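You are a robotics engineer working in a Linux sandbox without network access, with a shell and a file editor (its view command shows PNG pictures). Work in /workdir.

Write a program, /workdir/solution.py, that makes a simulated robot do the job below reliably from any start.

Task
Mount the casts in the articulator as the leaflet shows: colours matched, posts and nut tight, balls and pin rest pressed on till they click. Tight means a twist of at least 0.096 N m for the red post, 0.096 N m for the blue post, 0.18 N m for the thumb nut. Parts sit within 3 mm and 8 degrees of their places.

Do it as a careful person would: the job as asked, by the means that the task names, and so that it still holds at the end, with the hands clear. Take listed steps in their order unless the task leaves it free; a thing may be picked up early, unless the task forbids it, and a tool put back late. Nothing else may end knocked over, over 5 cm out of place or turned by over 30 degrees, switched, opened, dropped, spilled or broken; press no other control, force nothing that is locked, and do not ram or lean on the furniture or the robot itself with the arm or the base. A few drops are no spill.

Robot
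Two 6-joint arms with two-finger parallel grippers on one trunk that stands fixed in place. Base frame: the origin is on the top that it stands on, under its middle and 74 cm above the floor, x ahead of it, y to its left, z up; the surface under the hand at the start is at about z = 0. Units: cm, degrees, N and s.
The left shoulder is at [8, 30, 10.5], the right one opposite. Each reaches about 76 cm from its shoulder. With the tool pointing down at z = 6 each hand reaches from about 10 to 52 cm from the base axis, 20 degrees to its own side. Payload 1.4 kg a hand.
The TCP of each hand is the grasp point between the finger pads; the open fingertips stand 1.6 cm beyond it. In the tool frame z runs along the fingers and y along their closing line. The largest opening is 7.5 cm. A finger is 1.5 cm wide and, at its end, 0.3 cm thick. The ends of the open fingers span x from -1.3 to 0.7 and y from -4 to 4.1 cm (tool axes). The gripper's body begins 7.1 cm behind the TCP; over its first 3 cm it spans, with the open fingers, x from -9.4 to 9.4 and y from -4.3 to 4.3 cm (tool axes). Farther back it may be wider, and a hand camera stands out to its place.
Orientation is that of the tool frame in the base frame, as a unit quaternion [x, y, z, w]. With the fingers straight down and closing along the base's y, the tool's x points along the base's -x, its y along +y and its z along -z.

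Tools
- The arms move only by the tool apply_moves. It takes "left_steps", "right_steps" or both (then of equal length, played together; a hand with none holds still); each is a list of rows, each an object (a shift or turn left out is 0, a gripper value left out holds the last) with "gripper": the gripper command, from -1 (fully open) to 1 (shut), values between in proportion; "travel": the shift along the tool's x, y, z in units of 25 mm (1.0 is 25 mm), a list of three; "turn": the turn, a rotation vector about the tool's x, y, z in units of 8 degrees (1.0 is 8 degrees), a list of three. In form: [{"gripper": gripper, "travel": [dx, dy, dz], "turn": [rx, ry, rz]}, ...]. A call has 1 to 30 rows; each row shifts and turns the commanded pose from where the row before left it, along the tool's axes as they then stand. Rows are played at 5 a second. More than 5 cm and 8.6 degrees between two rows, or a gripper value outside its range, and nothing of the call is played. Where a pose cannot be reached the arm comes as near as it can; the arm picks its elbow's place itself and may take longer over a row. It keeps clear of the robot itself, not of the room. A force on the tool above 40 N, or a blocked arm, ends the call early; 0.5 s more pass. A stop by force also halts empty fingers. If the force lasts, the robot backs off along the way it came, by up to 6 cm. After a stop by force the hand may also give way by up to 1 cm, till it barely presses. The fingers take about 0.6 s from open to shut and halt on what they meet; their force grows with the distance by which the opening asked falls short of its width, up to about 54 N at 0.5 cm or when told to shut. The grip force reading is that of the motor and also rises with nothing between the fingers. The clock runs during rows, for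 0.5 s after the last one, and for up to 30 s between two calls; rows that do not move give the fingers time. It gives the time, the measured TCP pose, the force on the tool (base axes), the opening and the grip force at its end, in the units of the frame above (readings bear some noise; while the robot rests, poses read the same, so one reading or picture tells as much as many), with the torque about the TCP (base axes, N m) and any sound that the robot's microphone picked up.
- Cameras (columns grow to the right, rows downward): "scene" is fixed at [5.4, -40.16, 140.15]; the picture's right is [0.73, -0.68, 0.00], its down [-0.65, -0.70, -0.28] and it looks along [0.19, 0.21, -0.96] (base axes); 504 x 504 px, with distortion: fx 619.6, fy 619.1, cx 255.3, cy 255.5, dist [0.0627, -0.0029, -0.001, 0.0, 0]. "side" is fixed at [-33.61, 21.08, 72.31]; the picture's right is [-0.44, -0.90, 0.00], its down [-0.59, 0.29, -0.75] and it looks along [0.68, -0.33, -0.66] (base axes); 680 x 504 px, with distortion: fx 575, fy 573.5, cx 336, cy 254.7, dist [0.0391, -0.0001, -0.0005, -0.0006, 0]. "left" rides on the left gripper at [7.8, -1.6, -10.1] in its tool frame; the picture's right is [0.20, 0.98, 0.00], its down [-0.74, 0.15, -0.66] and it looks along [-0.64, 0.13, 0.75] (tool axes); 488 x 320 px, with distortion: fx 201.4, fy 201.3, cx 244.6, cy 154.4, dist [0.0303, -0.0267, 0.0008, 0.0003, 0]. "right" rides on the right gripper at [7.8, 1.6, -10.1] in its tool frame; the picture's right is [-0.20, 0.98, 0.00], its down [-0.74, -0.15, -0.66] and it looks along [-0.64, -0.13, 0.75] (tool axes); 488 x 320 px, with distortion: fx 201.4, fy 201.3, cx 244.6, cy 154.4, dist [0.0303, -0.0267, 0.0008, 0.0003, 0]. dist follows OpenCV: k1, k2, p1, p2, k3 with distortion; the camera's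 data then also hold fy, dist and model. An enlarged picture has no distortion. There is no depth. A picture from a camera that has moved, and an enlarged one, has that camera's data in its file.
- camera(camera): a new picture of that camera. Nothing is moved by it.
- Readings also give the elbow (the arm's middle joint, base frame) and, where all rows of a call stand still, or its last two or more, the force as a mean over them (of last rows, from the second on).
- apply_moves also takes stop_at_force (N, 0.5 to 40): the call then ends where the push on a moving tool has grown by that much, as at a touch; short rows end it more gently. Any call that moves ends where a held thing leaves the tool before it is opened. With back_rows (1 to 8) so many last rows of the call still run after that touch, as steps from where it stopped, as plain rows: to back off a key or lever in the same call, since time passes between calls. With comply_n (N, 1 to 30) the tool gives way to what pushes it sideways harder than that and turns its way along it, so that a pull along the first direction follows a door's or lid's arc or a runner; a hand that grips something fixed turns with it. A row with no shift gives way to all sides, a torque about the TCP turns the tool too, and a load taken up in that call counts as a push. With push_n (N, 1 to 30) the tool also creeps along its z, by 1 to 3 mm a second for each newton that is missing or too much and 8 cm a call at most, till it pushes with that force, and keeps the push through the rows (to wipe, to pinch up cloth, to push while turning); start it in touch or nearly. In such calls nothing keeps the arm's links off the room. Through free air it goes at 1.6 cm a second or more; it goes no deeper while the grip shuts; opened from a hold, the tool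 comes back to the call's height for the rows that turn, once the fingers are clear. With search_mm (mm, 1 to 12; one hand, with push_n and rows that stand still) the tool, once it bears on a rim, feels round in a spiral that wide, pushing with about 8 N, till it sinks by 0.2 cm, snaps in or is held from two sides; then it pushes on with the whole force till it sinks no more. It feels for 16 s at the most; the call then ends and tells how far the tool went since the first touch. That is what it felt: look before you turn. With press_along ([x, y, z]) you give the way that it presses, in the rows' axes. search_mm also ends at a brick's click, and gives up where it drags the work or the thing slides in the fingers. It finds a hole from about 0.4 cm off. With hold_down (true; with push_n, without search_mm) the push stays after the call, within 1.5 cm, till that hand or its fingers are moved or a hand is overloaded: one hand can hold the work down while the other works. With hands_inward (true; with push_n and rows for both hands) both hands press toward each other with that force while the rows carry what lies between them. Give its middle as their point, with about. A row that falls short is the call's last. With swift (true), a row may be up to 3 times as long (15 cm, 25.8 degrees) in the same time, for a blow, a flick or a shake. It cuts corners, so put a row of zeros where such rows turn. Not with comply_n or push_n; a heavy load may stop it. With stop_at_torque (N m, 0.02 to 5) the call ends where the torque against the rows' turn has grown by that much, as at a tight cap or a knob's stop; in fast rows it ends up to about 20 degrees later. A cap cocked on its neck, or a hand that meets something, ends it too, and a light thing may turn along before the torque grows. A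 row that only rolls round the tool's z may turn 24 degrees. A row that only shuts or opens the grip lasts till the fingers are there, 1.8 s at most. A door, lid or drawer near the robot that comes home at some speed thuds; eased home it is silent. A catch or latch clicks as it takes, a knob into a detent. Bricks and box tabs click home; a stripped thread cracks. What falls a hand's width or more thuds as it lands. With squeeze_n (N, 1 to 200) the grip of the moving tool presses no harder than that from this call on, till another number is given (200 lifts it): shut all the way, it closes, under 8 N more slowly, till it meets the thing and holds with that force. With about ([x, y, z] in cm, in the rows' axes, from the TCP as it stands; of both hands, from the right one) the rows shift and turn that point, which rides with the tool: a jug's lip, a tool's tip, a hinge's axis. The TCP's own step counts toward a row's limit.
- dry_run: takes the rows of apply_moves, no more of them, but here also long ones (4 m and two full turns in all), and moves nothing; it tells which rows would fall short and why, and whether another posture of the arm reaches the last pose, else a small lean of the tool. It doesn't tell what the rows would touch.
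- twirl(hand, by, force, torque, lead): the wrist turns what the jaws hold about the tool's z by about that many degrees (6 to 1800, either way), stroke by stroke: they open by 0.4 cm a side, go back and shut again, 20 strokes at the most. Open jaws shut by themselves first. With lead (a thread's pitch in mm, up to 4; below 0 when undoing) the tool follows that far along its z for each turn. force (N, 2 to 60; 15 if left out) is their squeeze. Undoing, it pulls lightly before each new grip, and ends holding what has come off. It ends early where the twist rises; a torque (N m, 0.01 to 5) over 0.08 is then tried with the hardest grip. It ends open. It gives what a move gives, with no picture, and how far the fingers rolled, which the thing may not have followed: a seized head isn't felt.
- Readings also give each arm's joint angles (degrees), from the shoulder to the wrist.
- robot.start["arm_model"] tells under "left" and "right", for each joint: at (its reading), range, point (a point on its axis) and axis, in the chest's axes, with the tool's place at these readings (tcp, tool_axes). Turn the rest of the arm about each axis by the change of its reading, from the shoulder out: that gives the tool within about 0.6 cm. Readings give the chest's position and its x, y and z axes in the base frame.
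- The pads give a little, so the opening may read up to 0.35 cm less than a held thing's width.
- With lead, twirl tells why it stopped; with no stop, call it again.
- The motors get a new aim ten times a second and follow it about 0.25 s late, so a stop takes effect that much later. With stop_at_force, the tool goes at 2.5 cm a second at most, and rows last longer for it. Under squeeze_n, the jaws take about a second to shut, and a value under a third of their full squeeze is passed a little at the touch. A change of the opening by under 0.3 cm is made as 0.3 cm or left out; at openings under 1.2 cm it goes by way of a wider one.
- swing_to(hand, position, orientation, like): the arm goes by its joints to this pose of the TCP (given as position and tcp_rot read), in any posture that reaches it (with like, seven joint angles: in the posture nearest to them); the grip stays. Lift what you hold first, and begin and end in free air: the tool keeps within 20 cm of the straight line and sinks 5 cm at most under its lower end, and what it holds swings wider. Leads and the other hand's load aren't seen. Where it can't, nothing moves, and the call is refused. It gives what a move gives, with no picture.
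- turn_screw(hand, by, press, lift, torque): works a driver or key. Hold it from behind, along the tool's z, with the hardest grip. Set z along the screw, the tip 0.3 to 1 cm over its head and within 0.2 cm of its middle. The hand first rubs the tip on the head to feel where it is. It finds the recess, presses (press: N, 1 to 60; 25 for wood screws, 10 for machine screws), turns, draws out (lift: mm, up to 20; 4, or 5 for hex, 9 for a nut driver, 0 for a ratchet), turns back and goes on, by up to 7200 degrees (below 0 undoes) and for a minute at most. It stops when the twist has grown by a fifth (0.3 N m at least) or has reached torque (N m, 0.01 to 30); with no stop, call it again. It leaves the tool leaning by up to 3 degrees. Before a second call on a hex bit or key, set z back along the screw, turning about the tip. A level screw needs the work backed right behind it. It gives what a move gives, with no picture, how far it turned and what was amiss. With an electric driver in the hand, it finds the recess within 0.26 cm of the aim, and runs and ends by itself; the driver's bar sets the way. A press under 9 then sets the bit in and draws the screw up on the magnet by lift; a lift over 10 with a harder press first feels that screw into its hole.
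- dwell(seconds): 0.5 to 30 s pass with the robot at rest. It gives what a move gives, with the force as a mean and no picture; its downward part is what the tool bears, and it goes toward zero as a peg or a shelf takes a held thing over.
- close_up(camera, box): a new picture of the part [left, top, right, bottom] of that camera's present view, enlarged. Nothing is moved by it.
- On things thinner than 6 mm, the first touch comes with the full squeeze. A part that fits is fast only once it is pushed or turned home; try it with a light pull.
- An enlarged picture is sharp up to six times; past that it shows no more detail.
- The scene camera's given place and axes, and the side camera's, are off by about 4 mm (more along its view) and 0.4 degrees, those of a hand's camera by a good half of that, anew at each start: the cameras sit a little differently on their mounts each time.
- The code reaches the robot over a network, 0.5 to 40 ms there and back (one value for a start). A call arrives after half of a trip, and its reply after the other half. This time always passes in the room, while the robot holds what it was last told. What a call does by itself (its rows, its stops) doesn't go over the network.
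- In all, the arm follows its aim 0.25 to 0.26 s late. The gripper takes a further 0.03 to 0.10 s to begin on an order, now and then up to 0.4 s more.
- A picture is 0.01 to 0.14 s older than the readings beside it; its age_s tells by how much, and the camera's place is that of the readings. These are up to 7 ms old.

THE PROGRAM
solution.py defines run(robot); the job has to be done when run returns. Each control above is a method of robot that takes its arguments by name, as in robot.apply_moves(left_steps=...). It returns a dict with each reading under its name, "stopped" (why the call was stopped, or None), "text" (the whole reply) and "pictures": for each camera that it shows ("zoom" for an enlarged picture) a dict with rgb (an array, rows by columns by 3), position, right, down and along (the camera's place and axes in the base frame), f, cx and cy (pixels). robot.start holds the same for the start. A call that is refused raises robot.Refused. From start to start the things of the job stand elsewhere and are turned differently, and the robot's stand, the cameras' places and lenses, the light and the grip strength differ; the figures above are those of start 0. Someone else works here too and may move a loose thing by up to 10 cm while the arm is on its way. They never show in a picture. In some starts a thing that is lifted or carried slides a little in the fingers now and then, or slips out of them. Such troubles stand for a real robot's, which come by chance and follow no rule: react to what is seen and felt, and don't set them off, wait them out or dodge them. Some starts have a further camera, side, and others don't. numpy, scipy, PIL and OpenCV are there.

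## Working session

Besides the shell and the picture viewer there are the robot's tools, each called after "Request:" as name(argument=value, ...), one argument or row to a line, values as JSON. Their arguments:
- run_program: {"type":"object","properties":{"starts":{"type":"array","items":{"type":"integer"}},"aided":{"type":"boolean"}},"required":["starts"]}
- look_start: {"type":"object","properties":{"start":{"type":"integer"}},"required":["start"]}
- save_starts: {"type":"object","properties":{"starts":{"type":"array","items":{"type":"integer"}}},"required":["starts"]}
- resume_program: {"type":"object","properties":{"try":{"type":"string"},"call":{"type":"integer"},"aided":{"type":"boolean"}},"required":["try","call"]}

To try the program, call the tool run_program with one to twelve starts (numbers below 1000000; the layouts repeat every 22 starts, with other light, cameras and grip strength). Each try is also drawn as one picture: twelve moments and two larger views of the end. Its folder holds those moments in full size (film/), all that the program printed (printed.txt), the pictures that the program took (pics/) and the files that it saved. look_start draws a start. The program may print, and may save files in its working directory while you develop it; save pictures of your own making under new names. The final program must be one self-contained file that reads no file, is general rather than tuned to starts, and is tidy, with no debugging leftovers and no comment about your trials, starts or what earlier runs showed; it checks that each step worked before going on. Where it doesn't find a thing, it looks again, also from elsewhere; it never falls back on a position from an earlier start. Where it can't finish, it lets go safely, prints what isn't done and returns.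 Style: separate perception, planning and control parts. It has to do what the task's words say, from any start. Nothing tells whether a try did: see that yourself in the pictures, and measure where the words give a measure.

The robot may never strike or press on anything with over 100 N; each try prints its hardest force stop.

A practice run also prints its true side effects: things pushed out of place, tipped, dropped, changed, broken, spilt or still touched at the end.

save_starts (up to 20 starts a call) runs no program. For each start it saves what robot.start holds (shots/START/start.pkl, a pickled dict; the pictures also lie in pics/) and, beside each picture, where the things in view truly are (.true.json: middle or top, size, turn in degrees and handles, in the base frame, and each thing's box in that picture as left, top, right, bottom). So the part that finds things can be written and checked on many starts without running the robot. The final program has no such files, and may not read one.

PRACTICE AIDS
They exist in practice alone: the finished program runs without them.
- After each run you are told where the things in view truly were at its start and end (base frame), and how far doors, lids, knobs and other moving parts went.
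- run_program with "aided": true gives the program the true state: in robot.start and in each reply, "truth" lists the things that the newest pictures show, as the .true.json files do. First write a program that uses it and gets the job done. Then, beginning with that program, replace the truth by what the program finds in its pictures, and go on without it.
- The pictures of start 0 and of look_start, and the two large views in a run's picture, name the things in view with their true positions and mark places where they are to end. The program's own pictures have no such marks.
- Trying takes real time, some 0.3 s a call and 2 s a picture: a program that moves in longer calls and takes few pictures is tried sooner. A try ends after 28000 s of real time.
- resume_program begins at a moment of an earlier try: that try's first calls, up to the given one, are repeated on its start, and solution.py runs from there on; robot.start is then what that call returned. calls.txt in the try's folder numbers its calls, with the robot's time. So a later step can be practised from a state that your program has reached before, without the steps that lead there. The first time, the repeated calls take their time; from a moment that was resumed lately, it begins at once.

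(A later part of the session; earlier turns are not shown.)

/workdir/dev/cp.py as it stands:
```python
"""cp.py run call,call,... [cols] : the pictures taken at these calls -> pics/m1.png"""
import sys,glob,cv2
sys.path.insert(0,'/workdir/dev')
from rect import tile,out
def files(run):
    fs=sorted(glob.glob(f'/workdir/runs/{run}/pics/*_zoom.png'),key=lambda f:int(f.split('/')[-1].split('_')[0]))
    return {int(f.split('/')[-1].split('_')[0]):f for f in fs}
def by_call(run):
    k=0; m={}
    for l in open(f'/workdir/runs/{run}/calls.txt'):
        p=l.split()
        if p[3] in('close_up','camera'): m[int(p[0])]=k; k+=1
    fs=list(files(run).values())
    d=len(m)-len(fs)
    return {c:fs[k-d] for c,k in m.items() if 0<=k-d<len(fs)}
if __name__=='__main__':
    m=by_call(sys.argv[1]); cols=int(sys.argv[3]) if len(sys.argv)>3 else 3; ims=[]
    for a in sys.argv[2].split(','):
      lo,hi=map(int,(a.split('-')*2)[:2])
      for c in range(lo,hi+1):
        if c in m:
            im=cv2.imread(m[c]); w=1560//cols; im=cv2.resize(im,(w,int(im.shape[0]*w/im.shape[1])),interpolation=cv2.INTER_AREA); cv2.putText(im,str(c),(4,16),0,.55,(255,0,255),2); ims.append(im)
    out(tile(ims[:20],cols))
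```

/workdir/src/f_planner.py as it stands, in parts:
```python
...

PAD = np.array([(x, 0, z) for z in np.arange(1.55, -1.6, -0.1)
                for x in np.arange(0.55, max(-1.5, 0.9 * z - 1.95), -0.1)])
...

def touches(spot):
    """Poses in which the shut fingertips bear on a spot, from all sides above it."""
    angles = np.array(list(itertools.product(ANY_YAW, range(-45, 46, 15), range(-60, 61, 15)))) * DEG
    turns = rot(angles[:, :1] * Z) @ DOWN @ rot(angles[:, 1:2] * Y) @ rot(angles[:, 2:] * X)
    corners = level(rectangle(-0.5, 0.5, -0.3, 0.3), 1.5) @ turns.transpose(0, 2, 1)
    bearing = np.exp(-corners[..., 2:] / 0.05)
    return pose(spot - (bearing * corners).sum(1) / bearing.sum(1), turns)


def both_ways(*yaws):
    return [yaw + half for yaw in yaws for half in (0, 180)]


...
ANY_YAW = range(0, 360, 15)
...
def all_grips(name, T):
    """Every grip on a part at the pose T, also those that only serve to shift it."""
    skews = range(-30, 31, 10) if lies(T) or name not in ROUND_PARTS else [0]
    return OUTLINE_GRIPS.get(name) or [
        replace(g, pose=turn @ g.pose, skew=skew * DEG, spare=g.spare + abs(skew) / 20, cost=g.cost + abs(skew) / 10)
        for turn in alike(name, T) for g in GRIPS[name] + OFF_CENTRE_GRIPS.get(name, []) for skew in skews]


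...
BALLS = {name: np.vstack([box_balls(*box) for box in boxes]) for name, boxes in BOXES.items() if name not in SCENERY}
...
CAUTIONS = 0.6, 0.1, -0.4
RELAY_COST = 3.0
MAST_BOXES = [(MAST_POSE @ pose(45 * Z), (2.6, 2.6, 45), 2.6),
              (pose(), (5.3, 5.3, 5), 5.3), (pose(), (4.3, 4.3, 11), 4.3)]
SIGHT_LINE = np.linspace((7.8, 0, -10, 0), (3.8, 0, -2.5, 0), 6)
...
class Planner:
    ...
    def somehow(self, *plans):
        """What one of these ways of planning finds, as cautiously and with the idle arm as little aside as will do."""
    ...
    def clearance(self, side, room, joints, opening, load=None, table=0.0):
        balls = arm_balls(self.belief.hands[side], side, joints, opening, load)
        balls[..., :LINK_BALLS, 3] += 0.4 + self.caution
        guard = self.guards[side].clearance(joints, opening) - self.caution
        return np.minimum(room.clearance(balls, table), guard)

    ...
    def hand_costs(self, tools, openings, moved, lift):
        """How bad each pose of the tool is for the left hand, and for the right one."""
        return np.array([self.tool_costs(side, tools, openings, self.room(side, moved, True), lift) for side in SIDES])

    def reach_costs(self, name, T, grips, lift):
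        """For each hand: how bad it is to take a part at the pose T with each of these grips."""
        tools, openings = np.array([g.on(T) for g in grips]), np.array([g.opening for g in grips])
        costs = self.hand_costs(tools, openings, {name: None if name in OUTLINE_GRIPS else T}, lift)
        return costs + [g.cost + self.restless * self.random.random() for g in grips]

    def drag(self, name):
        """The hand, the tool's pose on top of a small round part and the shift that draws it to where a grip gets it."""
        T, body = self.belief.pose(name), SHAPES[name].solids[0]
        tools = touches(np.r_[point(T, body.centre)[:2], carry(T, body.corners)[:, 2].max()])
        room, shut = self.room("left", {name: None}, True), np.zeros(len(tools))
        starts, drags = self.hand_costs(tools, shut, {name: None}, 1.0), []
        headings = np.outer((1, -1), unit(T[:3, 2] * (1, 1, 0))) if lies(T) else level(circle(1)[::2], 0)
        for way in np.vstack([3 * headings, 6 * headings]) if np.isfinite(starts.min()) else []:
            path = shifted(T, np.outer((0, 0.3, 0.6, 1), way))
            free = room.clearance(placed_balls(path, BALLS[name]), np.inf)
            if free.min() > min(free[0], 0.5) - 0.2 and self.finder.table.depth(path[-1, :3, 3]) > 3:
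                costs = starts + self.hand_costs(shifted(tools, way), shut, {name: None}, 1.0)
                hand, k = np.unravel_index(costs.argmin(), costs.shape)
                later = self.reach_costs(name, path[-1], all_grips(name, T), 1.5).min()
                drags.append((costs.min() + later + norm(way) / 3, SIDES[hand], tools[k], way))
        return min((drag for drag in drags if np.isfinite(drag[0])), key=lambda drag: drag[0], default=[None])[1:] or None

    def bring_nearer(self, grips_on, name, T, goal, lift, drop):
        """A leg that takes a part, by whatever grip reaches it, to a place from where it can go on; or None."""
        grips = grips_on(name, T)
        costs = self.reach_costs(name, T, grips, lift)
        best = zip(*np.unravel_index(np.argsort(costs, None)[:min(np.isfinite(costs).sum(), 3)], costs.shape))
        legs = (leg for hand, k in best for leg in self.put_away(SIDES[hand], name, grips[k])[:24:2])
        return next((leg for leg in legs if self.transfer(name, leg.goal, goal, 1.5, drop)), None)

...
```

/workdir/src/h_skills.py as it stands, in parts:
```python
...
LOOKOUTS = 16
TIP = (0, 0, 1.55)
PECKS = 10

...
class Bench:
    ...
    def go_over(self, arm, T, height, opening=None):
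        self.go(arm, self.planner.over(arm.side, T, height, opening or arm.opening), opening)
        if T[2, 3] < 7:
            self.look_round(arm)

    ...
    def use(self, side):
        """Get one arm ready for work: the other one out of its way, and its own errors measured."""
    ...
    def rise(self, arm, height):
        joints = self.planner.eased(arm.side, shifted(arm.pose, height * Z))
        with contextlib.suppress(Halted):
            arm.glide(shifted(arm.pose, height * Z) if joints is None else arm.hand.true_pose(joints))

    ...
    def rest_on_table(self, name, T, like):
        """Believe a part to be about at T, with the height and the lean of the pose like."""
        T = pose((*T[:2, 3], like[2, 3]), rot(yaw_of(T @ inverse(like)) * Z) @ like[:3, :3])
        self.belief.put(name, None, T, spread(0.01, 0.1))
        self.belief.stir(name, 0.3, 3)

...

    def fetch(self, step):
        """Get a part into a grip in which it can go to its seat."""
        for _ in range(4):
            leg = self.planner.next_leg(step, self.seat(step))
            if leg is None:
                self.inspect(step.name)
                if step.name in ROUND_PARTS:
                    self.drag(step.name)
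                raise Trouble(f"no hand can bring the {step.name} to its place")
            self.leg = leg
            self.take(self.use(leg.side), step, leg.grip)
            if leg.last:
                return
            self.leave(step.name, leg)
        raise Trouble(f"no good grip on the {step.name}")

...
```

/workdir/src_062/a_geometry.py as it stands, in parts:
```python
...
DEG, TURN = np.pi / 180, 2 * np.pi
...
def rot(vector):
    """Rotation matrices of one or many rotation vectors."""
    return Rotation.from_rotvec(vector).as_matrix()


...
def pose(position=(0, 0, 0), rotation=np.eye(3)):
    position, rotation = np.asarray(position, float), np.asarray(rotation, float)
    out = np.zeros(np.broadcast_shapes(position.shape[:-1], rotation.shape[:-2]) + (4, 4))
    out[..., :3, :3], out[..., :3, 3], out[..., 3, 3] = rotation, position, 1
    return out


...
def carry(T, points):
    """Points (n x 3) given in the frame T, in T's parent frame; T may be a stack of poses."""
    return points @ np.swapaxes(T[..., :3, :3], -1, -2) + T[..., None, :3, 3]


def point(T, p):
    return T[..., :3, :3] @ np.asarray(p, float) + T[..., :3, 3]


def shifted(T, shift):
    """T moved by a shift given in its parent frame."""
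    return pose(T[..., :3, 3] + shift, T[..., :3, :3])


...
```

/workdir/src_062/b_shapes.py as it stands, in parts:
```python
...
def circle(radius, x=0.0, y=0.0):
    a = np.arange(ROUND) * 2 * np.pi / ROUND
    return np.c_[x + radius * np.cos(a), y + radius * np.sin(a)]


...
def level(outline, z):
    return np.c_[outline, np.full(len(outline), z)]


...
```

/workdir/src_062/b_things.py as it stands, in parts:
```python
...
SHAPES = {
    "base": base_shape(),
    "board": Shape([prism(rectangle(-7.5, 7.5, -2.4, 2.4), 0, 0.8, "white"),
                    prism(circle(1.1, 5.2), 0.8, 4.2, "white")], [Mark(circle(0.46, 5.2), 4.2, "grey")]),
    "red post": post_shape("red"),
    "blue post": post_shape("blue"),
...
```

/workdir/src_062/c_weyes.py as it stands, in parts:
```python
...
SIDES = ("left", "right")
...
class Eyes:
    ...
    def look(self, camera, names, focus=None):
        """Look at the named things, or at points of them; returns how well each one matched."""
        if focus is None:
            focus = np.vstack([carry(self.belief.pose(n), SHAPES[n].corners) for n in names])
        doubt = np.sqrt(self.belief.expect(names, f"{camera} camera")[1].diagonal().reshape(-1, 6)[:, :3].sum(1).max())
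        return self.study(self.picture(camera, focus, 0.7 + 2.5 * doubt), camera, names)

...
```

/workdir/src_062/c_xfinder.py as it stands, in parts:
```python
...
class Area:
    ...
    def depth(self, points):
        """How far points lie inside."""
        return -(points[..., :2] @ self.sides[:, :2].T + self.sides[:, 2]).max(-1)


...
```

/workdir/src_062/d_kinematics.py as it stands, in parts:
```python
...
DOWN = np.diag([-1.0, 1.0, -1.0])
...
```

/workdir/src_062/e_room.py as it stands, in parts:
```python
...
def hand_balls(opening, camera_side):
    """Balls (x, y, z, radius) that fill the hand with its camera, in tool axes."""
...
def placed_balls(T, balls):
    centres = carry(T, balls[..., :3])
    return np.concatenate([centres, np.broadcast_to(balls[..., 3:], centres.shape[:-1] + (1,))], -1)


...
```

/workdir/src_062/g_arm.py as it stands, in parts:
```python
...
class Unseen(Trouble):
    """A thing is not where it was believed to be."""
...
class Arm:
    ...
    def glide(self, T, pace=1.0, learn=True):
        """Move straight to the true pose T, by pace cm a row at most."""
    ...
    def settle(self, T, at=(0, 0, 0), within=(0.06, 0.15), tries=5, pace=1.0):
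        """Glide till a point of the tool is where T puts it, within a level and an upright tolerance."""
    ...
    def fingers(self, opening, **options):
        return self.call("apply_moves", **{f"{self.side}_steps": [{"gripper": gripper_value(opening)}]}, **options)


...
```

Request:
resume_program(
  try="052_start254",
  call=302,
  aided=true,
)

```text
start 254: the program ran to its end; ended at 938 s after 375 calls; force stops 0; side effects: none; picture: runs/063_start254/film.png
truly, at the start (base frame, cm): articulator base middle [30.5, 7.8, 1.4], turned -96.0 degrees; cross beam middle [34.9, 27.8, 0.5], turned -86.0 degrees; green mounting plate middle [24.7, -8.4, 0.8], turned 9.0 degrees; lower cast middle [40.5, -35.8, 1.9], turned -60.0 degrees; wax bite middle [37.6, -16.2, 0.5], turned -155.0 degrees; upper cast middle [43.7, -6.2, 2.2], turned 97.0 degrees; orange mounting plate middle [10.9, -4.0, 1.5], turned -86.0 degrees; upper arm middle [46.4, 30.5, 0.8], turned 179.0 degrees; incisal pin middle [22.3, 27.2, 7.0], turned -95.0 degrees; red post middle [23.2, 37.4, 5.2], turned -95.0 degrees; red hinge ball middle [35.3, -7.3, 0.9], turned -155.0 degrees; blue post middle [22.8, 32.2, 5.2], turned -95.0 degrees; blue hinge ball middle [9.0, 10.9, 0.9], turned 26.0 degrees; pin rest middle [41.1, 47.6, 0.6], turned 31.0 degrees; thumb nut middle [29.1, -21.2, 0.8], turned -109.0 degrees; parts board middle [22.8, 32.2, 2.1], turned -95.0 degrees
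truly, at the end (base frame, cm): articulator base middle [30.5, 7.8, 1.4], turned -96.0 degrees; cross beam middle [36.9, 7.0, 8.8], turned -96.0 degrees; green mounting plate middle [24.7, -8.4, 0.8], turned 9.0 degrees; lower cast middle [40.5, -35.8, 1.9], turned -60.0 degrees; wax bite middle [37.6, -16.2, 0.5], turned -155.0 degrees; upper cast middle [43.7, -6.2, 2.2], turned 97.0 degrees; orange mounting plate middle [10.9, -4.0, 1.5], turned -86.0 degrees; upper arm middle [46.4, 30.5, 0.8], turned 179.0 degrees; incisal pin middle [22.3, 27.2, 7.0], turned -95.0 degrees; red post middle [37.5, 12.5, 5.9], turned 119.0 degrees; red hinge ball middle [35.3, -7.3, 0.9], turned -155.0 degrees; blue post middle [36.3, 1.6, 5.9], turned 100.0 degrees; blue hinge ball middle [4.2, 19.0, 0.9], turned -86.0 degrees; pin rest middle [41.1, 47.6, 0.6], turned 31.0 degrees; thumb nut middle [29.1, -21.2, 0.8], turned -109.0 degrees; parts board middle [22.8, 32.2, 2.1], turned -95.0 degrees
```

```bash
cd /workdir && cat runs/063_start254/printed.txt; cut -c1-190 runs/063_start254/log.txt | head -120
```

```text
[293 462s] do blue ball
[294 462s] ||find [blue ball]
[295 462s]       at truth blue ball shows 0.00 score 0.56 top [ 0.74 72.55 30.06  1.57]
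[295 462s]       at truth blue ball shows 0.00 score 0.53 top [ 0.79 57.38 22.75  3.14]
[295 462s]       at truth blue ball shows 0.00 score 0.54 top [ 0.73 72.11 29.61  1.57]
[302 462s]    search scene 1 lost ['blue ball']
[303 462s]       at truth blue ball shows 1.00 score 0.81 top [ 0.79  4.38 17.22  0.39]
[303 462s]       at truth blue ball shows 1.00 score 0.72 top [ 0.73  5.75 17.91  1.96]
[303 462s]       at truth blue ball shows 1.00 score 0.86 top [ 0.82  3.94 17.66  0.79]
[304 462s]    search left 1 lost []
[304 462s]    astray 36.52 -8.40 90.0
[304 462s]    plan None -14.999999999999998
[304 462s] ||inspect blue ball
[305 472s]    swing left [-0.   0.1 -0.1  0.  -0.  -0. ]
[307 478s]    swing right [ 0.  -0.   0.   0.  -0.  -0.1]
[308 482s]    look down on [ 4.24 17.63  0.89] right
[309 482s]      surprise blue ball as right sees it 27
[309 482s]      surprise blue ball as right sees it 26
[309 482s]      surprise blue ball as right sees it 23
[309 482s]     look r blue ball m0.72 l14 d1.95
[309 482s] ||drag blue ball
[309 482s]    drag plan ('left', array([ 4.28, 17.12,  3.33]), array([-0.43,  0.5 , -0.75]), array([-2.73, -1.25,  0.  ]))
[311 487s]    swing right [-0.1 -0.3  0.5  0.1 -0.2 -0.3]
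[312 489s]    fingers 0.0 43.7 {}
[316 493s]     look l blue ball m0.86 l12 d0.35
[319 495s]     look l blue ball m0.84 l8 d0.07
[321 496s]     look l blue ball m0.83 l7 d0.05
[322 500s]    trace 3.0 [ 0.47 -0.45 -0.85] [-0.3  1.4  0.4]
[324 501s]     look l blue ball m0.24 l5 d2.87
[325 501s]       at truth blue ball shows 0.00 score 0.64 top None
[325 501s]       at truth blue ball shows 0.00 score 0.59 top [ 0.55  3.74 18.91  4.71]
[325 501s]       at truth blue ball shows 0.00 score 0.62 top None
[325 501s]    search left 1 lost ['blue ball']
[326 501s]     look l blue ball m0.21 l5 d2.90
[326 501s] ||||TROUBLE in sight : the blue ball is not where it was @ ['sight']
[326 501s] |recover blue ball the blue ball is not where it was
[327 503s]    astray 38.44 -8.42 89.6
[328 504s]    fingers 2.29 0.1 {}
[329 506s] ||find [blue ball]
[330 506s]       at truth blue ball shows 0.06 score 0.67 top [ 0.72 72.55 29.62  1.96]
[330 506s]       at truth blue ball shows 0.00 score 0.57 top [ 0.8  67.07 26.78  5.5 ]
[330 506s]       at truth blue ball shows 0.06 score 0.67 top [ 0.72 71.66 29.17  1.57]
[337 506s]    search scene 1 lost ['blue ball']
[338 506s]       at truth blue ball shows 0.64 score 0.40 top None
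[338 506s]       at truth blue ball shows 0.68 score 0.40 top None
[338 506s]       at truth blue ball shows 0.70 score 0.40 top None
[338 506s]    search left 1 lost ['blue ball']
[340 515s]       at truth blue ball shows 1.00 score 0.90 top [ 0.81  4.38 18.11  0.79]
[340 515s]       at truth blue ball shows 1.00 score 0.84 top [ 0.83  5.35 17.5   0.39]
[340 515s]       at truth blue ball shows 1.00 score 0.89 top [ 0.85  4.82 18.11  0.39]
[341 515s]       confirm scene blue ball MISSED off 0.8 score 0.83 ['best 0.67(array([0.38, 0.99], dtype=float32), np.float64(0.6228615161761665))', 'row 0.67 m0.39 l12']
[342 515s]    search scene 1 lost []
[343 515s]    astray 36.35 -8.40 90.0
[343 515s]    plan None -14.999999999999998
[343 515s] ||inspect blue ball
[344 527s]    look down on [ 4.62 18.04  0.89] right
[345 527s]     look r blue ball m0.48 l14 d0.90
[346 527s]       at truth blue ball shows 1.00 score 0.86 top [ 0.74  4.9  17.93  0.79]
[346 527s]       at truth blue ball shows 1.00 score 0.71 top [ 0.67  5.09 17.43  0.39]
[346 527s]       at truth blue ball shows 1.00 score 0.77 top [ 0.77  4.9  17.48  0.79]
[347 527s]       confirm right blue ball MISSED off 0.2 score 0.74 ['best 0.74(array([0.52, 0.86], dtype=float32), np.float64(0.6938533167647201))', 'row 0.74 m0.45 l14', 'row 0.69 m0.48 l14
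[348 527s]       confirm right blue ball MISSED off 0.7 score 0.67 ['best 0.57(array([0.23, 0.99], dtype=float32), np.float64(0.530235384448108))']
[349 527s]    search right 1 lost []
[349 527s] ||drag blue ball
[349 527s]    drag plan ('left', array([ 4.21, 16.95,  3.44]), array([-0.35,  0.71, -0.61]), array([-2.77, -1.16,  0.  ]))
[351 535s]    swing right [ 0.2 -0.3  0.3 -0.  -0.1 -0.1]
[352 536s]    fingers 0.0 0.1 {}
[356 539s]     look l blue ball m0.74 l11 d0.54
[358 541s]     look l blue ball m0.72 l9 d0.43
[361 542s]     look l blue ball m0.77 l8 d0.13
[362 547s]    trace 3.0 [ 0.51 -0.48 -0.96] [0.2 1.6 0.9]
[364 548s]     look l blue ball m0.20 l7 d0.93
[364 548s] ||||TROUBLE in sight : the blue ball is not where it was @ ['sight']
[364 548s] |recover blue ball the blue ball is not where it was
[365 549s]    astray 38.43 -8.05 107.0
[366 550s]    fingers 2.31 0.0 {}
[367 552s] ||find [blue ball]
[368 552s]       at truth blue ball shows 0.03 score 0.65 top [ 0.74 72.11 29.62  1.57]
[368 552s]       at truth blue ball shows 0.00 score 0.58 top [ 0.79 58.19 23.15  3.14]
[368 552s]       at truth blue ball shows 0.00 score 0.68 top [ 0.71 70.78 49.09  5.89]
[375 552s]    search scene 1 lost ['blue ball']
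[376 552s]       at truth blue ball shows 0.75 score 0.40 top None
[376 552s]       at truth blue ball shows 0.74 score 0.40 top None
[376 552s]       at truth blue ball shows 0.73 score 0.40 top None
[376 552s]    search left 1 lost ['blue ball']
[378 563s]    swing left [ 0.1 -0.1 -0.  -0.2  0.1  0.3]
[379 563s]       at truth blue ball shows 1.00 score 0.90 top [ 0.74 72.11 29.62  1.57]
[379 563s]       at truth blue ball shows 1.00 score 0.82 top [ 0.79 64.65 25.98  0.39]
[379 563s]       at truth blue ball shows 1.00 score 0.91 top [  0.71  70.34 -23.06   5.11]
[386 563s]    search scene 1 lost ['blue ball']
[388 570s]    swing left [0.4 0.1 0.1 0.  0.3 0.5]
[390 571s]       at truth blue ball shows 1.00 score 0.90 top [ 0.74 72.11 29.62  1.57]
[390 571s]       at truth blue ball shows 1.00 score 0.82 top [ 0.78 48.11 19.12  3.93]
[390 571s]       at truth blue ball shows 1.00 score 0.92 top [ 0.72 71.66 29.17  1.57]
[397 571s]    search scene 1 lost ['blue ball']
[399 579s]       at truth blue ball shows 1.00 score 0.92 top [ 0.74 72.11 29.62  1.57]
[399 579s]       at truth blue ball shows 1.00 score 0.82 top [ 0.79 64.65 25.98  0.39]
[399 579s]       at truth blue ball shows 1.00 score 0.92 top [  0.71  70.34 -23.06   5.11]
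[406 579s]    search scene 1 lost ['blue ball']
[409 589s]       at truth blue ball shows 1.00 score 0.91 top [ 0.74 72.11 29.62  1.57]
[409 589s]       at truth blue ball shows 1.00 score 0.82 top [ 0.79 55.37 22.34  5.89]
[409 589s]       at truth blue ball shows 1.00 score 0.91 top [ 0.72 71.66 29.17  1.57]
[416 589s]    search scene 1 lost ['blue ball']
[418 596s]    swing right [ 0.3 -0.   0.1 -0.  -0.1 -0.4]
[420 600s]       at truth blue ball shows 1.00 score 0.89 top [ 0.74 72.11 29.62  1.57]
[420 600s]       at truth blue ball shows 1.00 score 0.82 top [ 0.79 48.11 19.12  3.93]
[420 600s]       at truth blue ball shows 1.00 score 0.91 top [ 0.71 57.06 22.53  2.36]
[427 600s]    search scene 1 lost ['blue ball']
[429 609s]    swing left [-0.5  0.1 -0.1 -0.1 -0.1 -0. ]
[431 612s]       at truth blue ball shows 1.00 score 0.91 top [ 0.74 72.11 29.62  1.57]
[431 612s]       at truth blue ball shows 1.00 score 0.82 top [ 0.78 67.47 27.19  0.39]
[431 612s]       at truth blue ball shows 1.00 score 0.91 top [ 0.72 71.66 29.17  1.57]
[438 612s]    search scene 1 lost ['blue ball']
[441 624s]       at truth blue ball shows 1.00 score 0.90 top [ 0.74 72.11 29.62  1.57]
[441 624s]       at truth blue ball shows 1.00 score 0.82 top [ 0.8  52.95 21.54  0.  ]
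[441 624s]       at truth blue ball shows 1.00 score 0.91 top [ 0.72 70.78 48.65  5.89]
[448 624s]    search scene 1 lost ['blue ball']
[450 635s]    swing left [ 0.1  0.   0.  -0.3  0.2  0.3]
[452 640s]    swing right [ 0.1 -0.   1.3 -0.5  0.1  0. ]
[453 640s]       at truth blue ball shows 1.00 score 0.90 top [ 0.73 72.11 29.62  1.57]
```

```bash
cd /workdir && python3 dev/cp.py 063_start254 309,316,321,324,345,356,361,364 4; ls runs/063_start254 runs/063_start254/looks | head -40
```

```text
runs/063_start254:
calls.txt
film
film.png
log.txt
looks
pics
printed.txt
solution.py

runs/063_start254/looks:
0309.pkl
0309.png
0316.pkl
0316.png
0319.pkl
0319.png
0321.pkl
0321.png
0324.pkl
0324.png
0326.pkl
0326.png
0345.pkl
0345.png
0356.pkl
0356.png
0358.pkl
0358.png
0361.pkl
0361.png
0364.pkl
0364.png
0587.pkl
0587.png
0593.pkl
0593.png
0595.pkl
0595.png
0597.pkl
```

View /workdir/pics/m1.png

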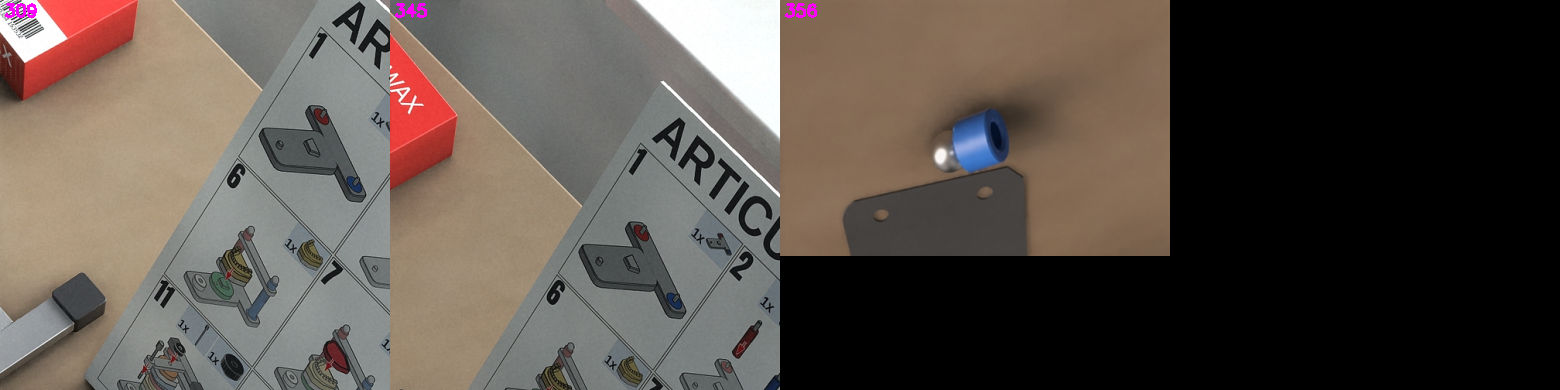

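```bash
cd /workdir && python3 - <<'E'
import cv2,numpy as np
ims=[]
for n in (309,316,321,324,345,356,361,364):
    im=cv2.imread(f'runs/063_start254/looks/{n:04d}.png'); s=400/max(im.shape[:2]); im=cv2.resize(im,None,fx=s,fy=s)
    c=np.zeros((400,400,3),np.uint8); c[:im.shape[0],:im.shape[1]]=im; cv2.putText(c,str(n),(5,20),0,.7,(255,0,255),2); ims.append(c)
cv2.imwrite('pics/m1.png',np.vstack([np.hstack(ims[:4]),np.hstack(ims[4:])]))
E
```

```text
(no output)
```

View /workdir/pics/m1.png

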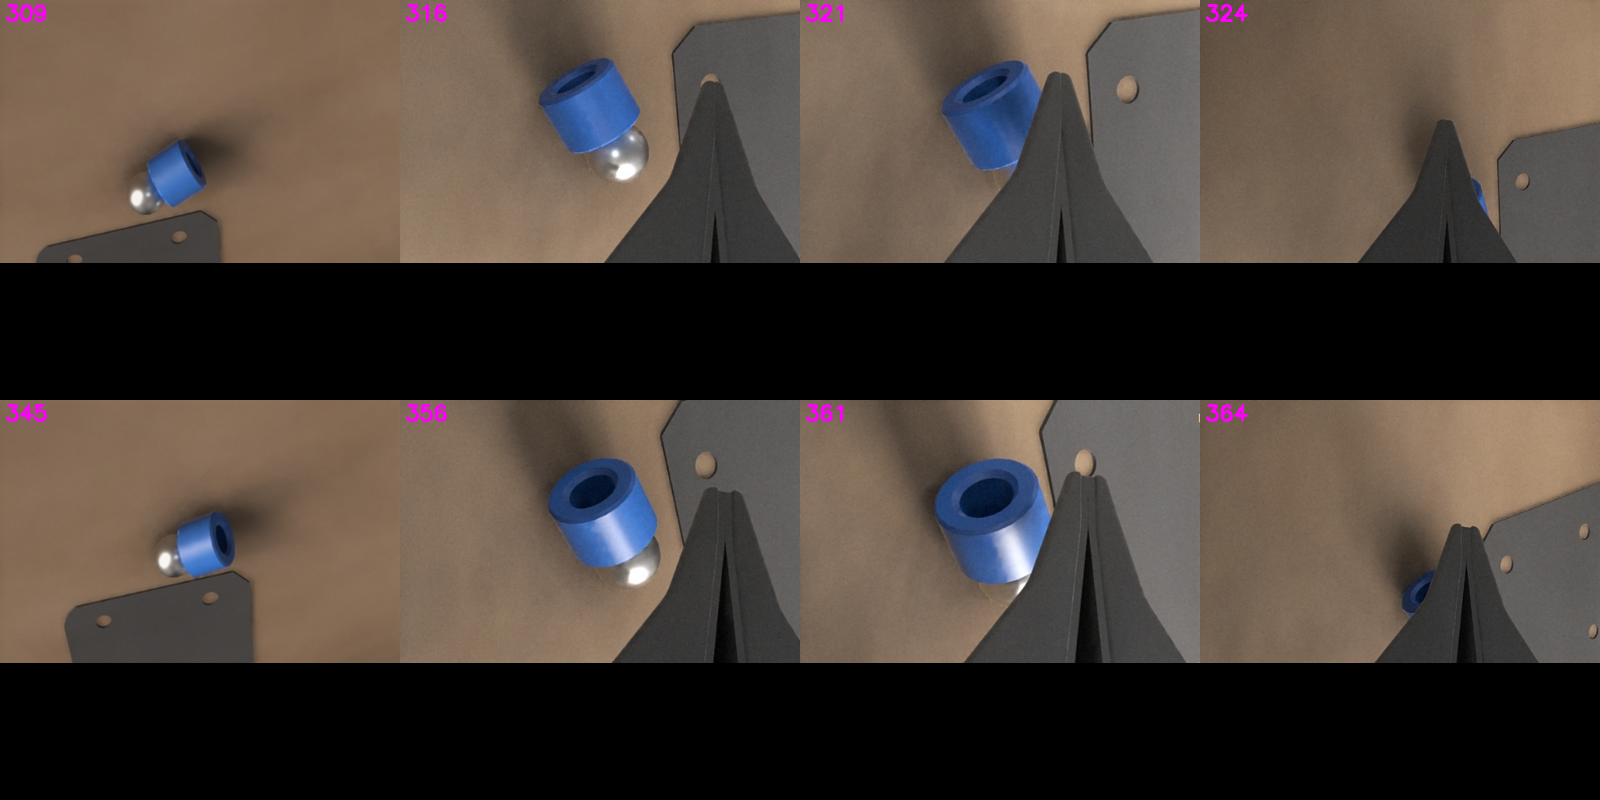

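```bash
cd /workdir && cp -r src src_063drag && cat dev/t110.py && sed -n 1,120p src/a_geometry.py | grep -n "^def \|^class " && sed -n 1,175p src/e_room.py
```

```text
from t22 import *
def show(run,k,x,y,yaw,nod=0,n='blue ball'):
    job=load_cp(run,k); J=job.bench; b=J.belief
    T=lying_pose(n,x,y,yaw*DEG,nod) if 'ball' in n else flat_pose(x,y,yaw*DEG); b.put(n,None,T,spread(.1,1)); P=J.planner
    t=time.time(); d=P.somehow(lambda:P.drag(n))
    print(run,n,x,y,'%.0fs'%(time.time()-t),None if d is None else (d[0],d[1][:3,2].round(2),d[1][:3,1].round(2),d[2].round(1),P.caution,round(P.parking[0]/DEG)))
show('056_start264',3,12.7,30.6,101,17)
show('052_start254',3,4.5,17.7,116)
show('052_start254',3,4.1,19.1,106)
show('056_start264',3,12.4,31.4,0,0,'pin rest')
show('056_start264',3,12.1,31.3,0,0,'thumb nut')
show('056_start267',3,75.5,30.2,10)
show('056_start267',3,73.5,36.9,0,0,'pin rest')
show('056_start267',3,76.1,44.6,0,0,'pin rest')
28:def norm(v):
32:def unit(v):
36:def wrap(angle):
40:def rot(vector):
45:def rotvec(matrix):
49:def turn_onto(a, b):
55:def pose(position=(0, 0, 0), rotation=np.eye(3)):
62:def flat_pose(x, y, yaw=0.0, z=0.0):
66:def yaw_of(T):
70:def inverse(T):
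75:def carry(T, points):
80:def point(T, p):
84:def shifted(T, shift):
89:def turned(T, rotation, centre):
94:def nudge(step):
99:def step_of(T):
103:def adjoint(T):
111:def between(A, B, fractions):
118:def gap(A, B):
def _finger_balls():
    """Balls (x, y outward from the pad, z, radius) that fill one finger, in tool axes."""
    balls = []
    for z, left, thick in ((1.42, -0.7, 0.3), (1.0, -1.1, 0.42), (0.5, -1.55, 0.56), (0.0, -2.0, 0.7),
                           (-0.7, -2.7, 0.95), (-1.5, -3.7, 1.25), (-2.4, -5.2, 1.7), (-3.4, -7.0, 2.2),
                           (-4.7, -9.4, 2.4)):
        r = thick / 2
        count = int(min(5, np.ceil((0.55 - left) / (2.2 * r)) + 1))
        balls += [(x, r, z, r) for x in np.linspace(left + r, 0.55 - r, count)]
    return np.array(balls)


FINGER_BALLS = _finger_balls()
LINK_BALLS = 16


def hand_balls(opening, camera_side):
    """Balls (x, y, z, radius) that fill the hand with its camera, in tool axes."""
    fingers = [(FINGER_BALLS + (0, opening / 2, 0, 0)) * (1, side, 1, 1) for side in (1, -1)]
    body = [(x, y, -6.7, 1.5) for x in (-8.0, -5.6, -3.2, -0.7) for y in (-3.0, -1.0, 1.0, 3.0)]
    body += [(-4.56, 0, z, 3.4) for z in (-10.0, -13.0, -16.0)] + [(-8.0, 0, -9.7, 2.2)]
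    body += [(x, camera_side * (x + 2) / 6.5, -11.7, 0.9) for x in (0.0, 2.0, 4.0, 6.0)]
    body += [(8.6, camera_side * 1.75, -11.0, 2.4)]
    return np.vstack(fingers + [body])


@functools.cache
def link_balls(chain):
    """Balls that fill the arm's links at the rest posture: (link, balls) pairs."""
    _, shoulder, elbow, pitch, yaw, _ = chain.points
    upward = unit(np.cross(pitch - elbow, chain.axes[1]))
    knee = elbow + 4.5 * upward + 4 * unit(pitch - elbow)

    def row(a, b, count, radius):
        return np.c_[np.linspace(a, b, count), np.full(count, radius)]

    return [(1, row(shoulder + 0.3 * (elbow - shoulder), elbow, 5, 4.6)),
            (2, row(knee, pitch, 7, 4.3)),
            (3, np.vstack([row((pitch + yaw) / 2, yaw, 2, 4.6), [(*yaw - 2 * chain.axes[4], 4.3)]])),
            (4, row(chain.wrist, chain.wrist, 1, 3.8))]


def placed_balls(T, balls):
    centres = carry(T, balls[..., :3])
    return np.concatenate([centres, np.broadcast_to(balls[..., 3:], centres.shape[:-1] + (1,))], -1)


def arm_balls(hand, side, joints, opening, load=None):
    """Balls that fill an arm, its hand and its load (balls in tool axes), for one or many postures."""
    links = hand.footing @ np.array(hand.chain.links(joints + hand.joint_errors(hand.joints)))
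    tool = links[5] @ hand.chain.tool
    balls = [placed_balls(links[k], b) for k, b in link_balls(hand.chain)]
    balls.append(placed_balls(tool, hand_balls(opening, 1 if side == "right" else -1)))
    return np.concatenate(balls + ([] if load is None else [placed_balls(tool, load)]), -2)


class Room:
    """The table top and upright boxes with rounded corners that an arm has to keep clear of."""

    def __init__(self, boxes):
        poses, self.halves, self.rounding = (np.array(column, np.float32) for column in zip(*boxes))
        self.frames, self.centres = inverse(poses).astype(np.float32), poses[:, :3, 3]
        self.sizes = norm(self.halves)

    def clearance(self, balls, table=0.0, most=5.0):
        """The least free space, up to most, around each set of balls (n x m x 4)."""
        centres, radii = balls[..., :3].astype(np.float32), balls[..., 3].astype(np.float32)
        least = np.minimum((centres[..., 2] - radii).min(-1) + table, most)
        low, high = (centres - radii[..., None]).min(1), (centres + radii[..., None]).max(1)
        away = norm(np.maximum(np.maximum(low[:, None] - self.centres, self.centres - high[:, None]), 0))
        for k, near in enumerate((away - self.sizes < most).T):
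            if not near.any():
                continue
            over = np.abs(centres[near] @ self.frames[k, :3, :3].T + self.frames[k, :3, 3]) - self.halves[k]
            dx, dy = over[..., 0] + self.rounding[k], over[..., 1] + self.rounding[k]
            flat = np.hypot(np.maximum(dx, 0), np.maximum(dy, 0)) + np.minimum(np.maximum(dx, dy), 0)
            flat -= self.rounding[k]
            tall = over[..., 2]
            distance = np.hypot(np.maximum(flat, 0), np.maximum(tall, 0)) + np.minimum(np.maximum(flat, tall), 0)
            least[near] = np.minimum(least[near], (distance - radii[near]).min(-1))
        return least


class Guard:
    """Tells how far postures stay from those in which the robot halts an arm near its own body, or it has touched."""
    FINGER = np.array([(0.1, 0, 0.6, 0.6), (0.1, 0.8, -2.9, 0.8), (-3.5, -0.5, -3.6, 2.2),
                       (-0.2, 1.6, -6.2, 1.2), (-4.4, 0.8, -6.8, 1.9), (-8, 1.2, -6.2, 1.5)])
    HAND = np.array([(8.6, 1.9, -11.3, 1.3), (7.1, 1.9, -10.3, 1.4), (-7.3, 1.8, -7.3, 2.2), (-7.3, -1.8, -7.3, 2.2),
                     (-4.6, 0, -9.5, 3.7), (-4.6, 0, -14.5, 3), (-4.6, 0, -17.5, 3)])

    def __init__(self, chain, side):
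        self.chain, self.hand = chain, self.HAND * (1, 1 if side == "right" else -1, 1, 1)
        feet = [(pose(chain.foot * (1, side, 1)), (1.7, 8.8, 4.4), 0.1) for side in (1, -1)]
        self.fixed = Room(feet + [(pose(), (1.9, 1.9, 7.2), 1.9), (MAST_POSE @ pose(40 * Z), (0.1, 0.1, 40), 0.1)])
        _, shoulder, elbow, pitch, yaw, _ = chain.points
        self.shoulder = np.array([(*shoulder, 5.0), (*chain.foot[:2], shoulder[2], 4.8)])
        self.upper = np.c_[shoulder + np.outer((0.15, 0.3, 0.45, 0.6), elbow - shoulder), (4.9, 3.9, 4.1, 3.0)]
        self.wrist = np.array([(*pitch, 4.3), (*yaw, 3.7)])
        self.halts, self.touches = [], []

    def note_halt(self, joints, opening):
        """Take in that the robot halted the arm in this posture."""
        free = self.clearance(joints[None], opening)[0]
        if free < 2:
            self.halts.append((joints, free + 0.3))

    def clearance(self, joints, opening):
        links = self.chain.links(joints)
        fingers = [(self.FINGER + (0, opening / 2, 0, 0)) * (1, side, 1, 1) for side in (1, -1)]
        hand = placed_balls(links[5] @ self.chain.tool, np.vstack([self.hand, *fingers]))
        arm = np.hstack([placed_balls(links[0], self.shoulder), placed_balls(links[1], self.upper)])[:, None]
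        apart = norm(hand[:, :, None, :3] - arm[..., :3]) - hand[:, :, None, 3] - arm[..., 3]
        fixed = self.fixed.clearance(np.hstack([hand, placed_balls(links[3], self.wrist)]), np.inf, 8.0) - 2.5
        errors = [np.maximum(error - 0.12 * norm((joints - at) * JOINT_WEIGHTS), 0) for at, error in self.halts]
        touches = [norm((joints - at) * JOINT_WEIGHTS) - 3 for at in self.touches]
        return np.min([np.minimum(apart.min((1, 2)), fixed) - sum(errors), *touches], 0)


JOINT_WEIGHTS = np.array([40.0, 40.0, 35.0, 25.0, 20.0, 14.0])


def joint_way(a, b, step=1.5):
    count = int(np.ceil(norm((b - a) * JOINT_WEIGHTS) / step)) + 1
    return np.linspace(a, b, max(count, 2))


def find_route(start, goal, clearance, draw, margin):
    """Postures that lead from start to goal and keep a margin, except close to their ends."""
    ends = np.array([start, goal])
    at_ends = np.minimum(clearance(ends) - 0.15, margin)

    def free(a, b):
        way = joint_way(a, b)
        away = norm((way[:, None] - ends) * JOINT_WEIGHTS)
        needed = np.minimum((at_ends + 0.1 * away).min(1), margin)
        return all((clearance(way[s]) >= needed[s]).all() for s in (np.s_[len(way) // 2 % 4::4], np.s_[:]))

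    if free(start, goal):
        return [start, goal]
    random = np.random.default_rng(0)
    trees = [([start], [None]), ([goal], [None])]

    def grow(tree, aim, longest):
        nodes, parents = tree
        distances = norm((np.array(nodes) - aim) * JOINT_WEIGHTS)
        k = int(distances.argmin())
        new = nodes[k] + (aim - nodes[k]) * min(1, longest / (distances[k] + 1e-9))
        if not free(nodes[k], new):
            return None
        nodes.append(new)
        parents.append(k)
        return new

    def branch(tree):
        k, out = len(tree[0]) - 1, []
        while k is not None:
            out.append(tree[0][k])
            k = tree[1][k]
        return out

    for turn, aim in enumerate(draw(random)):
        new = grow(trees[turn % 2], aim, random.uniform(6, 30))
        if new is not None and grow(trees[1 - turn % 2], new, np.inf) is not None:
            route = branch(trees[0])[::-1] + branch(trees[1])[1:]
            break
    else:
        return None
    for _ in range(2):
        dense = [route[0]] + [q for a, b in zip(route, route[1:]) for q in joint_way(a, b, 8)[1:]]
        route, k = [dense[0]], 0
        while k < len(dense) - 1:
            k = next((j for j in range(len(dense) - 1, k + 1, -1) if free(dense[k], dense[j])), k + 1)
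            route.append(dense[k])
        route = route[::-1]
    return route
```

```bash
cd /workdir && cat dev/sub.py && python3 - <<'E'
import sys; sys.path.insert(0,'dev')
from sub import *
s=open('src/f_planner.py').read()
a=s.index('def touches(spot)'); b=s.index('def both_ways')
s=s[:a]+'''def paddles(spot, way):
    """Poses in which the shut fingertips stand just over a spot of the table, with their side toward a level way."""
    angles = np.array(list(itertools.product(ANY_YAW, range(-45, 46, 15), range(-60, 61, 15)))) * DEG
    turns = rot(angles[:, :1] * Z) @ DOWN @ rot(angles[:, 1:2] * Y) @ rot(angles[:, 2:] * X)
    tools = pose(rotation=turns[np.abs(turns[:, :, 2] @ way) < 0.45])
    balls = placed_balls(tools, hand_balls(0, 1))
    return shifted(tools, level(spot[:2] - point(tools, TIP)[:, :2], 0.25 - (balls[..., 2] - balls[..., 3]).min(1)))


'''+s[b:]
a=s.index('    def drag(self, name)'); b=s.index('    def bring_nearer')
s=s[:a]+'''    def shove(self, name):
        """The hand, the tool's first pose and its way for a shove that takes a part to where a grip gets it."""
        T, room, shoves = self.belief.pose(name), self.room("left", {name: None}, True), []
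        for way in level(circle(1)[::2], 0):
            path = shifted(T, np.outer(np.linspace(0, SHOVE, 5), way))
            free = room.clearance(placed_balls(path, BALLS[name]), np.inf)
            if free.min() > min(free[0], 0.5) - 0.2 and self.finder.table.depth(path[-1, :3, 3]) > 3:
                middle = point(T, SHAPES[name].centre)
                tools = paddles(middle - (((middle - carry(T, SHAPES[name].corners)) @ way).max() + 1.3) * way, way)
                shut = np.zeros(len(tools))
                costs = self.hand_costs(tools, shut, {}, 2.0)
                if np.isfinite(costs.min()):
                    for length in (SHOVE / 2, SHOVE + 1):
                        costs += self.hand_costs(shifted(tools, length * way), shut, {name: None}, 2.0) / 2
                    hand, k = np.unravel_index(costs.argmin(), costs.shape)
                    later = self.reach_costs(name, path[-1], all_grips(name, T), 1.5).min()
                    shoves.append((costs.min() + later, SIDES[hand], tools[k], (SHOVE + 1) * way))
        shoves = sorted((shove for shove in shoves if np.isfinite(shove[0])), key=lambda shove: shove[0])
        return shoves[0][1:] if shoves else None

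'''+s[b:]
s=s.replace("RELAY_COST = 3.0\n","RELAY_COST = 3.0\nSHOVE = 4.0\n")
s=s.replace("PAD = np.array(","TIP = (0, 0, 1.55)\nPAD = np.array(",1)
open('src/f_planner.py','w').write(s)
s=open('src/h_skills.py').read()
s=s.replace("TIP = (0, 0, 1.55)\n","")
a=s.index('    def drag(self, name)'); b=s.index('    def fetch(')
s=s[:a]+'''    def shove(self, name):
        """Push a part that no grip reaches along the table, with the side of the shut fingers."""
        plan = self.planner.somehow(lambda: self.planner.shove(name))
        if plan is None:
            return
        side, tool, way = plan
        arm, T = self.use(side), self.belief.pose(name)

        def aim(height):
            moved = point(self.belief.pose(name), SHAPES[name].centre) - point(T, SHAPES[name].centre)
            return shifted(tool, moved * (1, 1, 0) + height * Z)

        self.go_over(arm, aim(0), 2, 0.1)
        for height in (1.5, 0):
            self.eyes.look(side, [name])
            arm.settle(aim(height), TIP, (0.2, 0.15), 3)
        arm.glide(shifted(aim(0), way), 0.25)
        self.rise(arm, 2.5)
        self.rest_on_table(name, shifted(T, way), T)
        raise Unseen(name)

'''+s[b:]
s=s.replace("self.drag(step.name)","self.shove(step.name)")
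open('src/h_skills.py','w').write(s)
E
grep -n "def level" -A6 src/*.py; grep -n "def point" -A3 src/a_geometry.py; grep -n "def carry" -A4 src/a_geometry.py; grep -n "def shifted" -A4 src/a_geometry.py; sed -n 1,15p dev/t22.py
```

```text
def sub(path,*pairs):
    path='/workdir/'+path; s=open(path).read()
    for a,b in zip(pairs[::2],pairs[1::2]):
        assert a in s,(path,a); s=s.replace(a,b)
    open(path,'w').write(s)
def between(path,a,b,new):
    path='/workdir/'+path; s=open(path).read(); i=s.index(a); j=s.index(b,i+1) if b else len(s)
    open(path,'w').write(s[:i]+new+s[j:])
src/b_shapes.py:34:def level(outline, z):
src/b_shapes.py-35-    return np.c_[outline, np.full(len(outline), z)]
src/b_shapes.py-36-
src/b_shapes.py-37-
src/b_shapes.py-38-@dataclass
src/b_shapes.py-39-class Solid:
src/b_shapes.py-40-    """A convex solid through rings of points; one that isn't drawn only hides what is behind it."""
80:def point(T, p):
81-    return T[..., :3, :3] @ np.asarray(p, float) + T[..., :3, 3]
82-
83-
75:def carry(T, points):
76-    """Points (n x 3) given in the frame T, in T's parent frame; T may be a stack of poses."""
77-    return points @ np.swapaxes(T[..., :3, :3], -1, -2) + T[..., None, :3, 3]
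78-
79-
84:def shifted(T, shift):
85-    """T moved by a shift given in its parent frame."""
86-    return pose(T[..., :3, 3] + shift, T[..., :3, :3])
87-
88-
from t20 import *
class NoRobot: start=None
def load_cp(run,k): return restore(None,f'/workdir/runs/{run}/cp_{k}.pkl')
if __name__=='__main__':
    job=load_cp('035_start4',11); J=job.bench; b=J.belief
    for n in ('upper arm','leaflet'): T=b.pose(n); print(n,T[:3,3],yaw_of(T)/DEG)
    print([ (t['name'],t['centre'],t['yaw'],t['size']) for t in Spy.truth.values() if t['name']=='leaflet'])
    why(J,'upper arm',b.pose('upper arm'),GRIPS['upper arm']+OFF_CENTRE_GRIPS['upper arm'])
    s=STEPS[11]; print('seat'); why(J,'upper arm',J.seat(s),GRIPS['upper arm'])
    for side in SIDES: print(side,J.planner.grip_costs(side,'upper arm',GRIPS['upper arm'],J.seat(s),s.entry+.7)[0])
```

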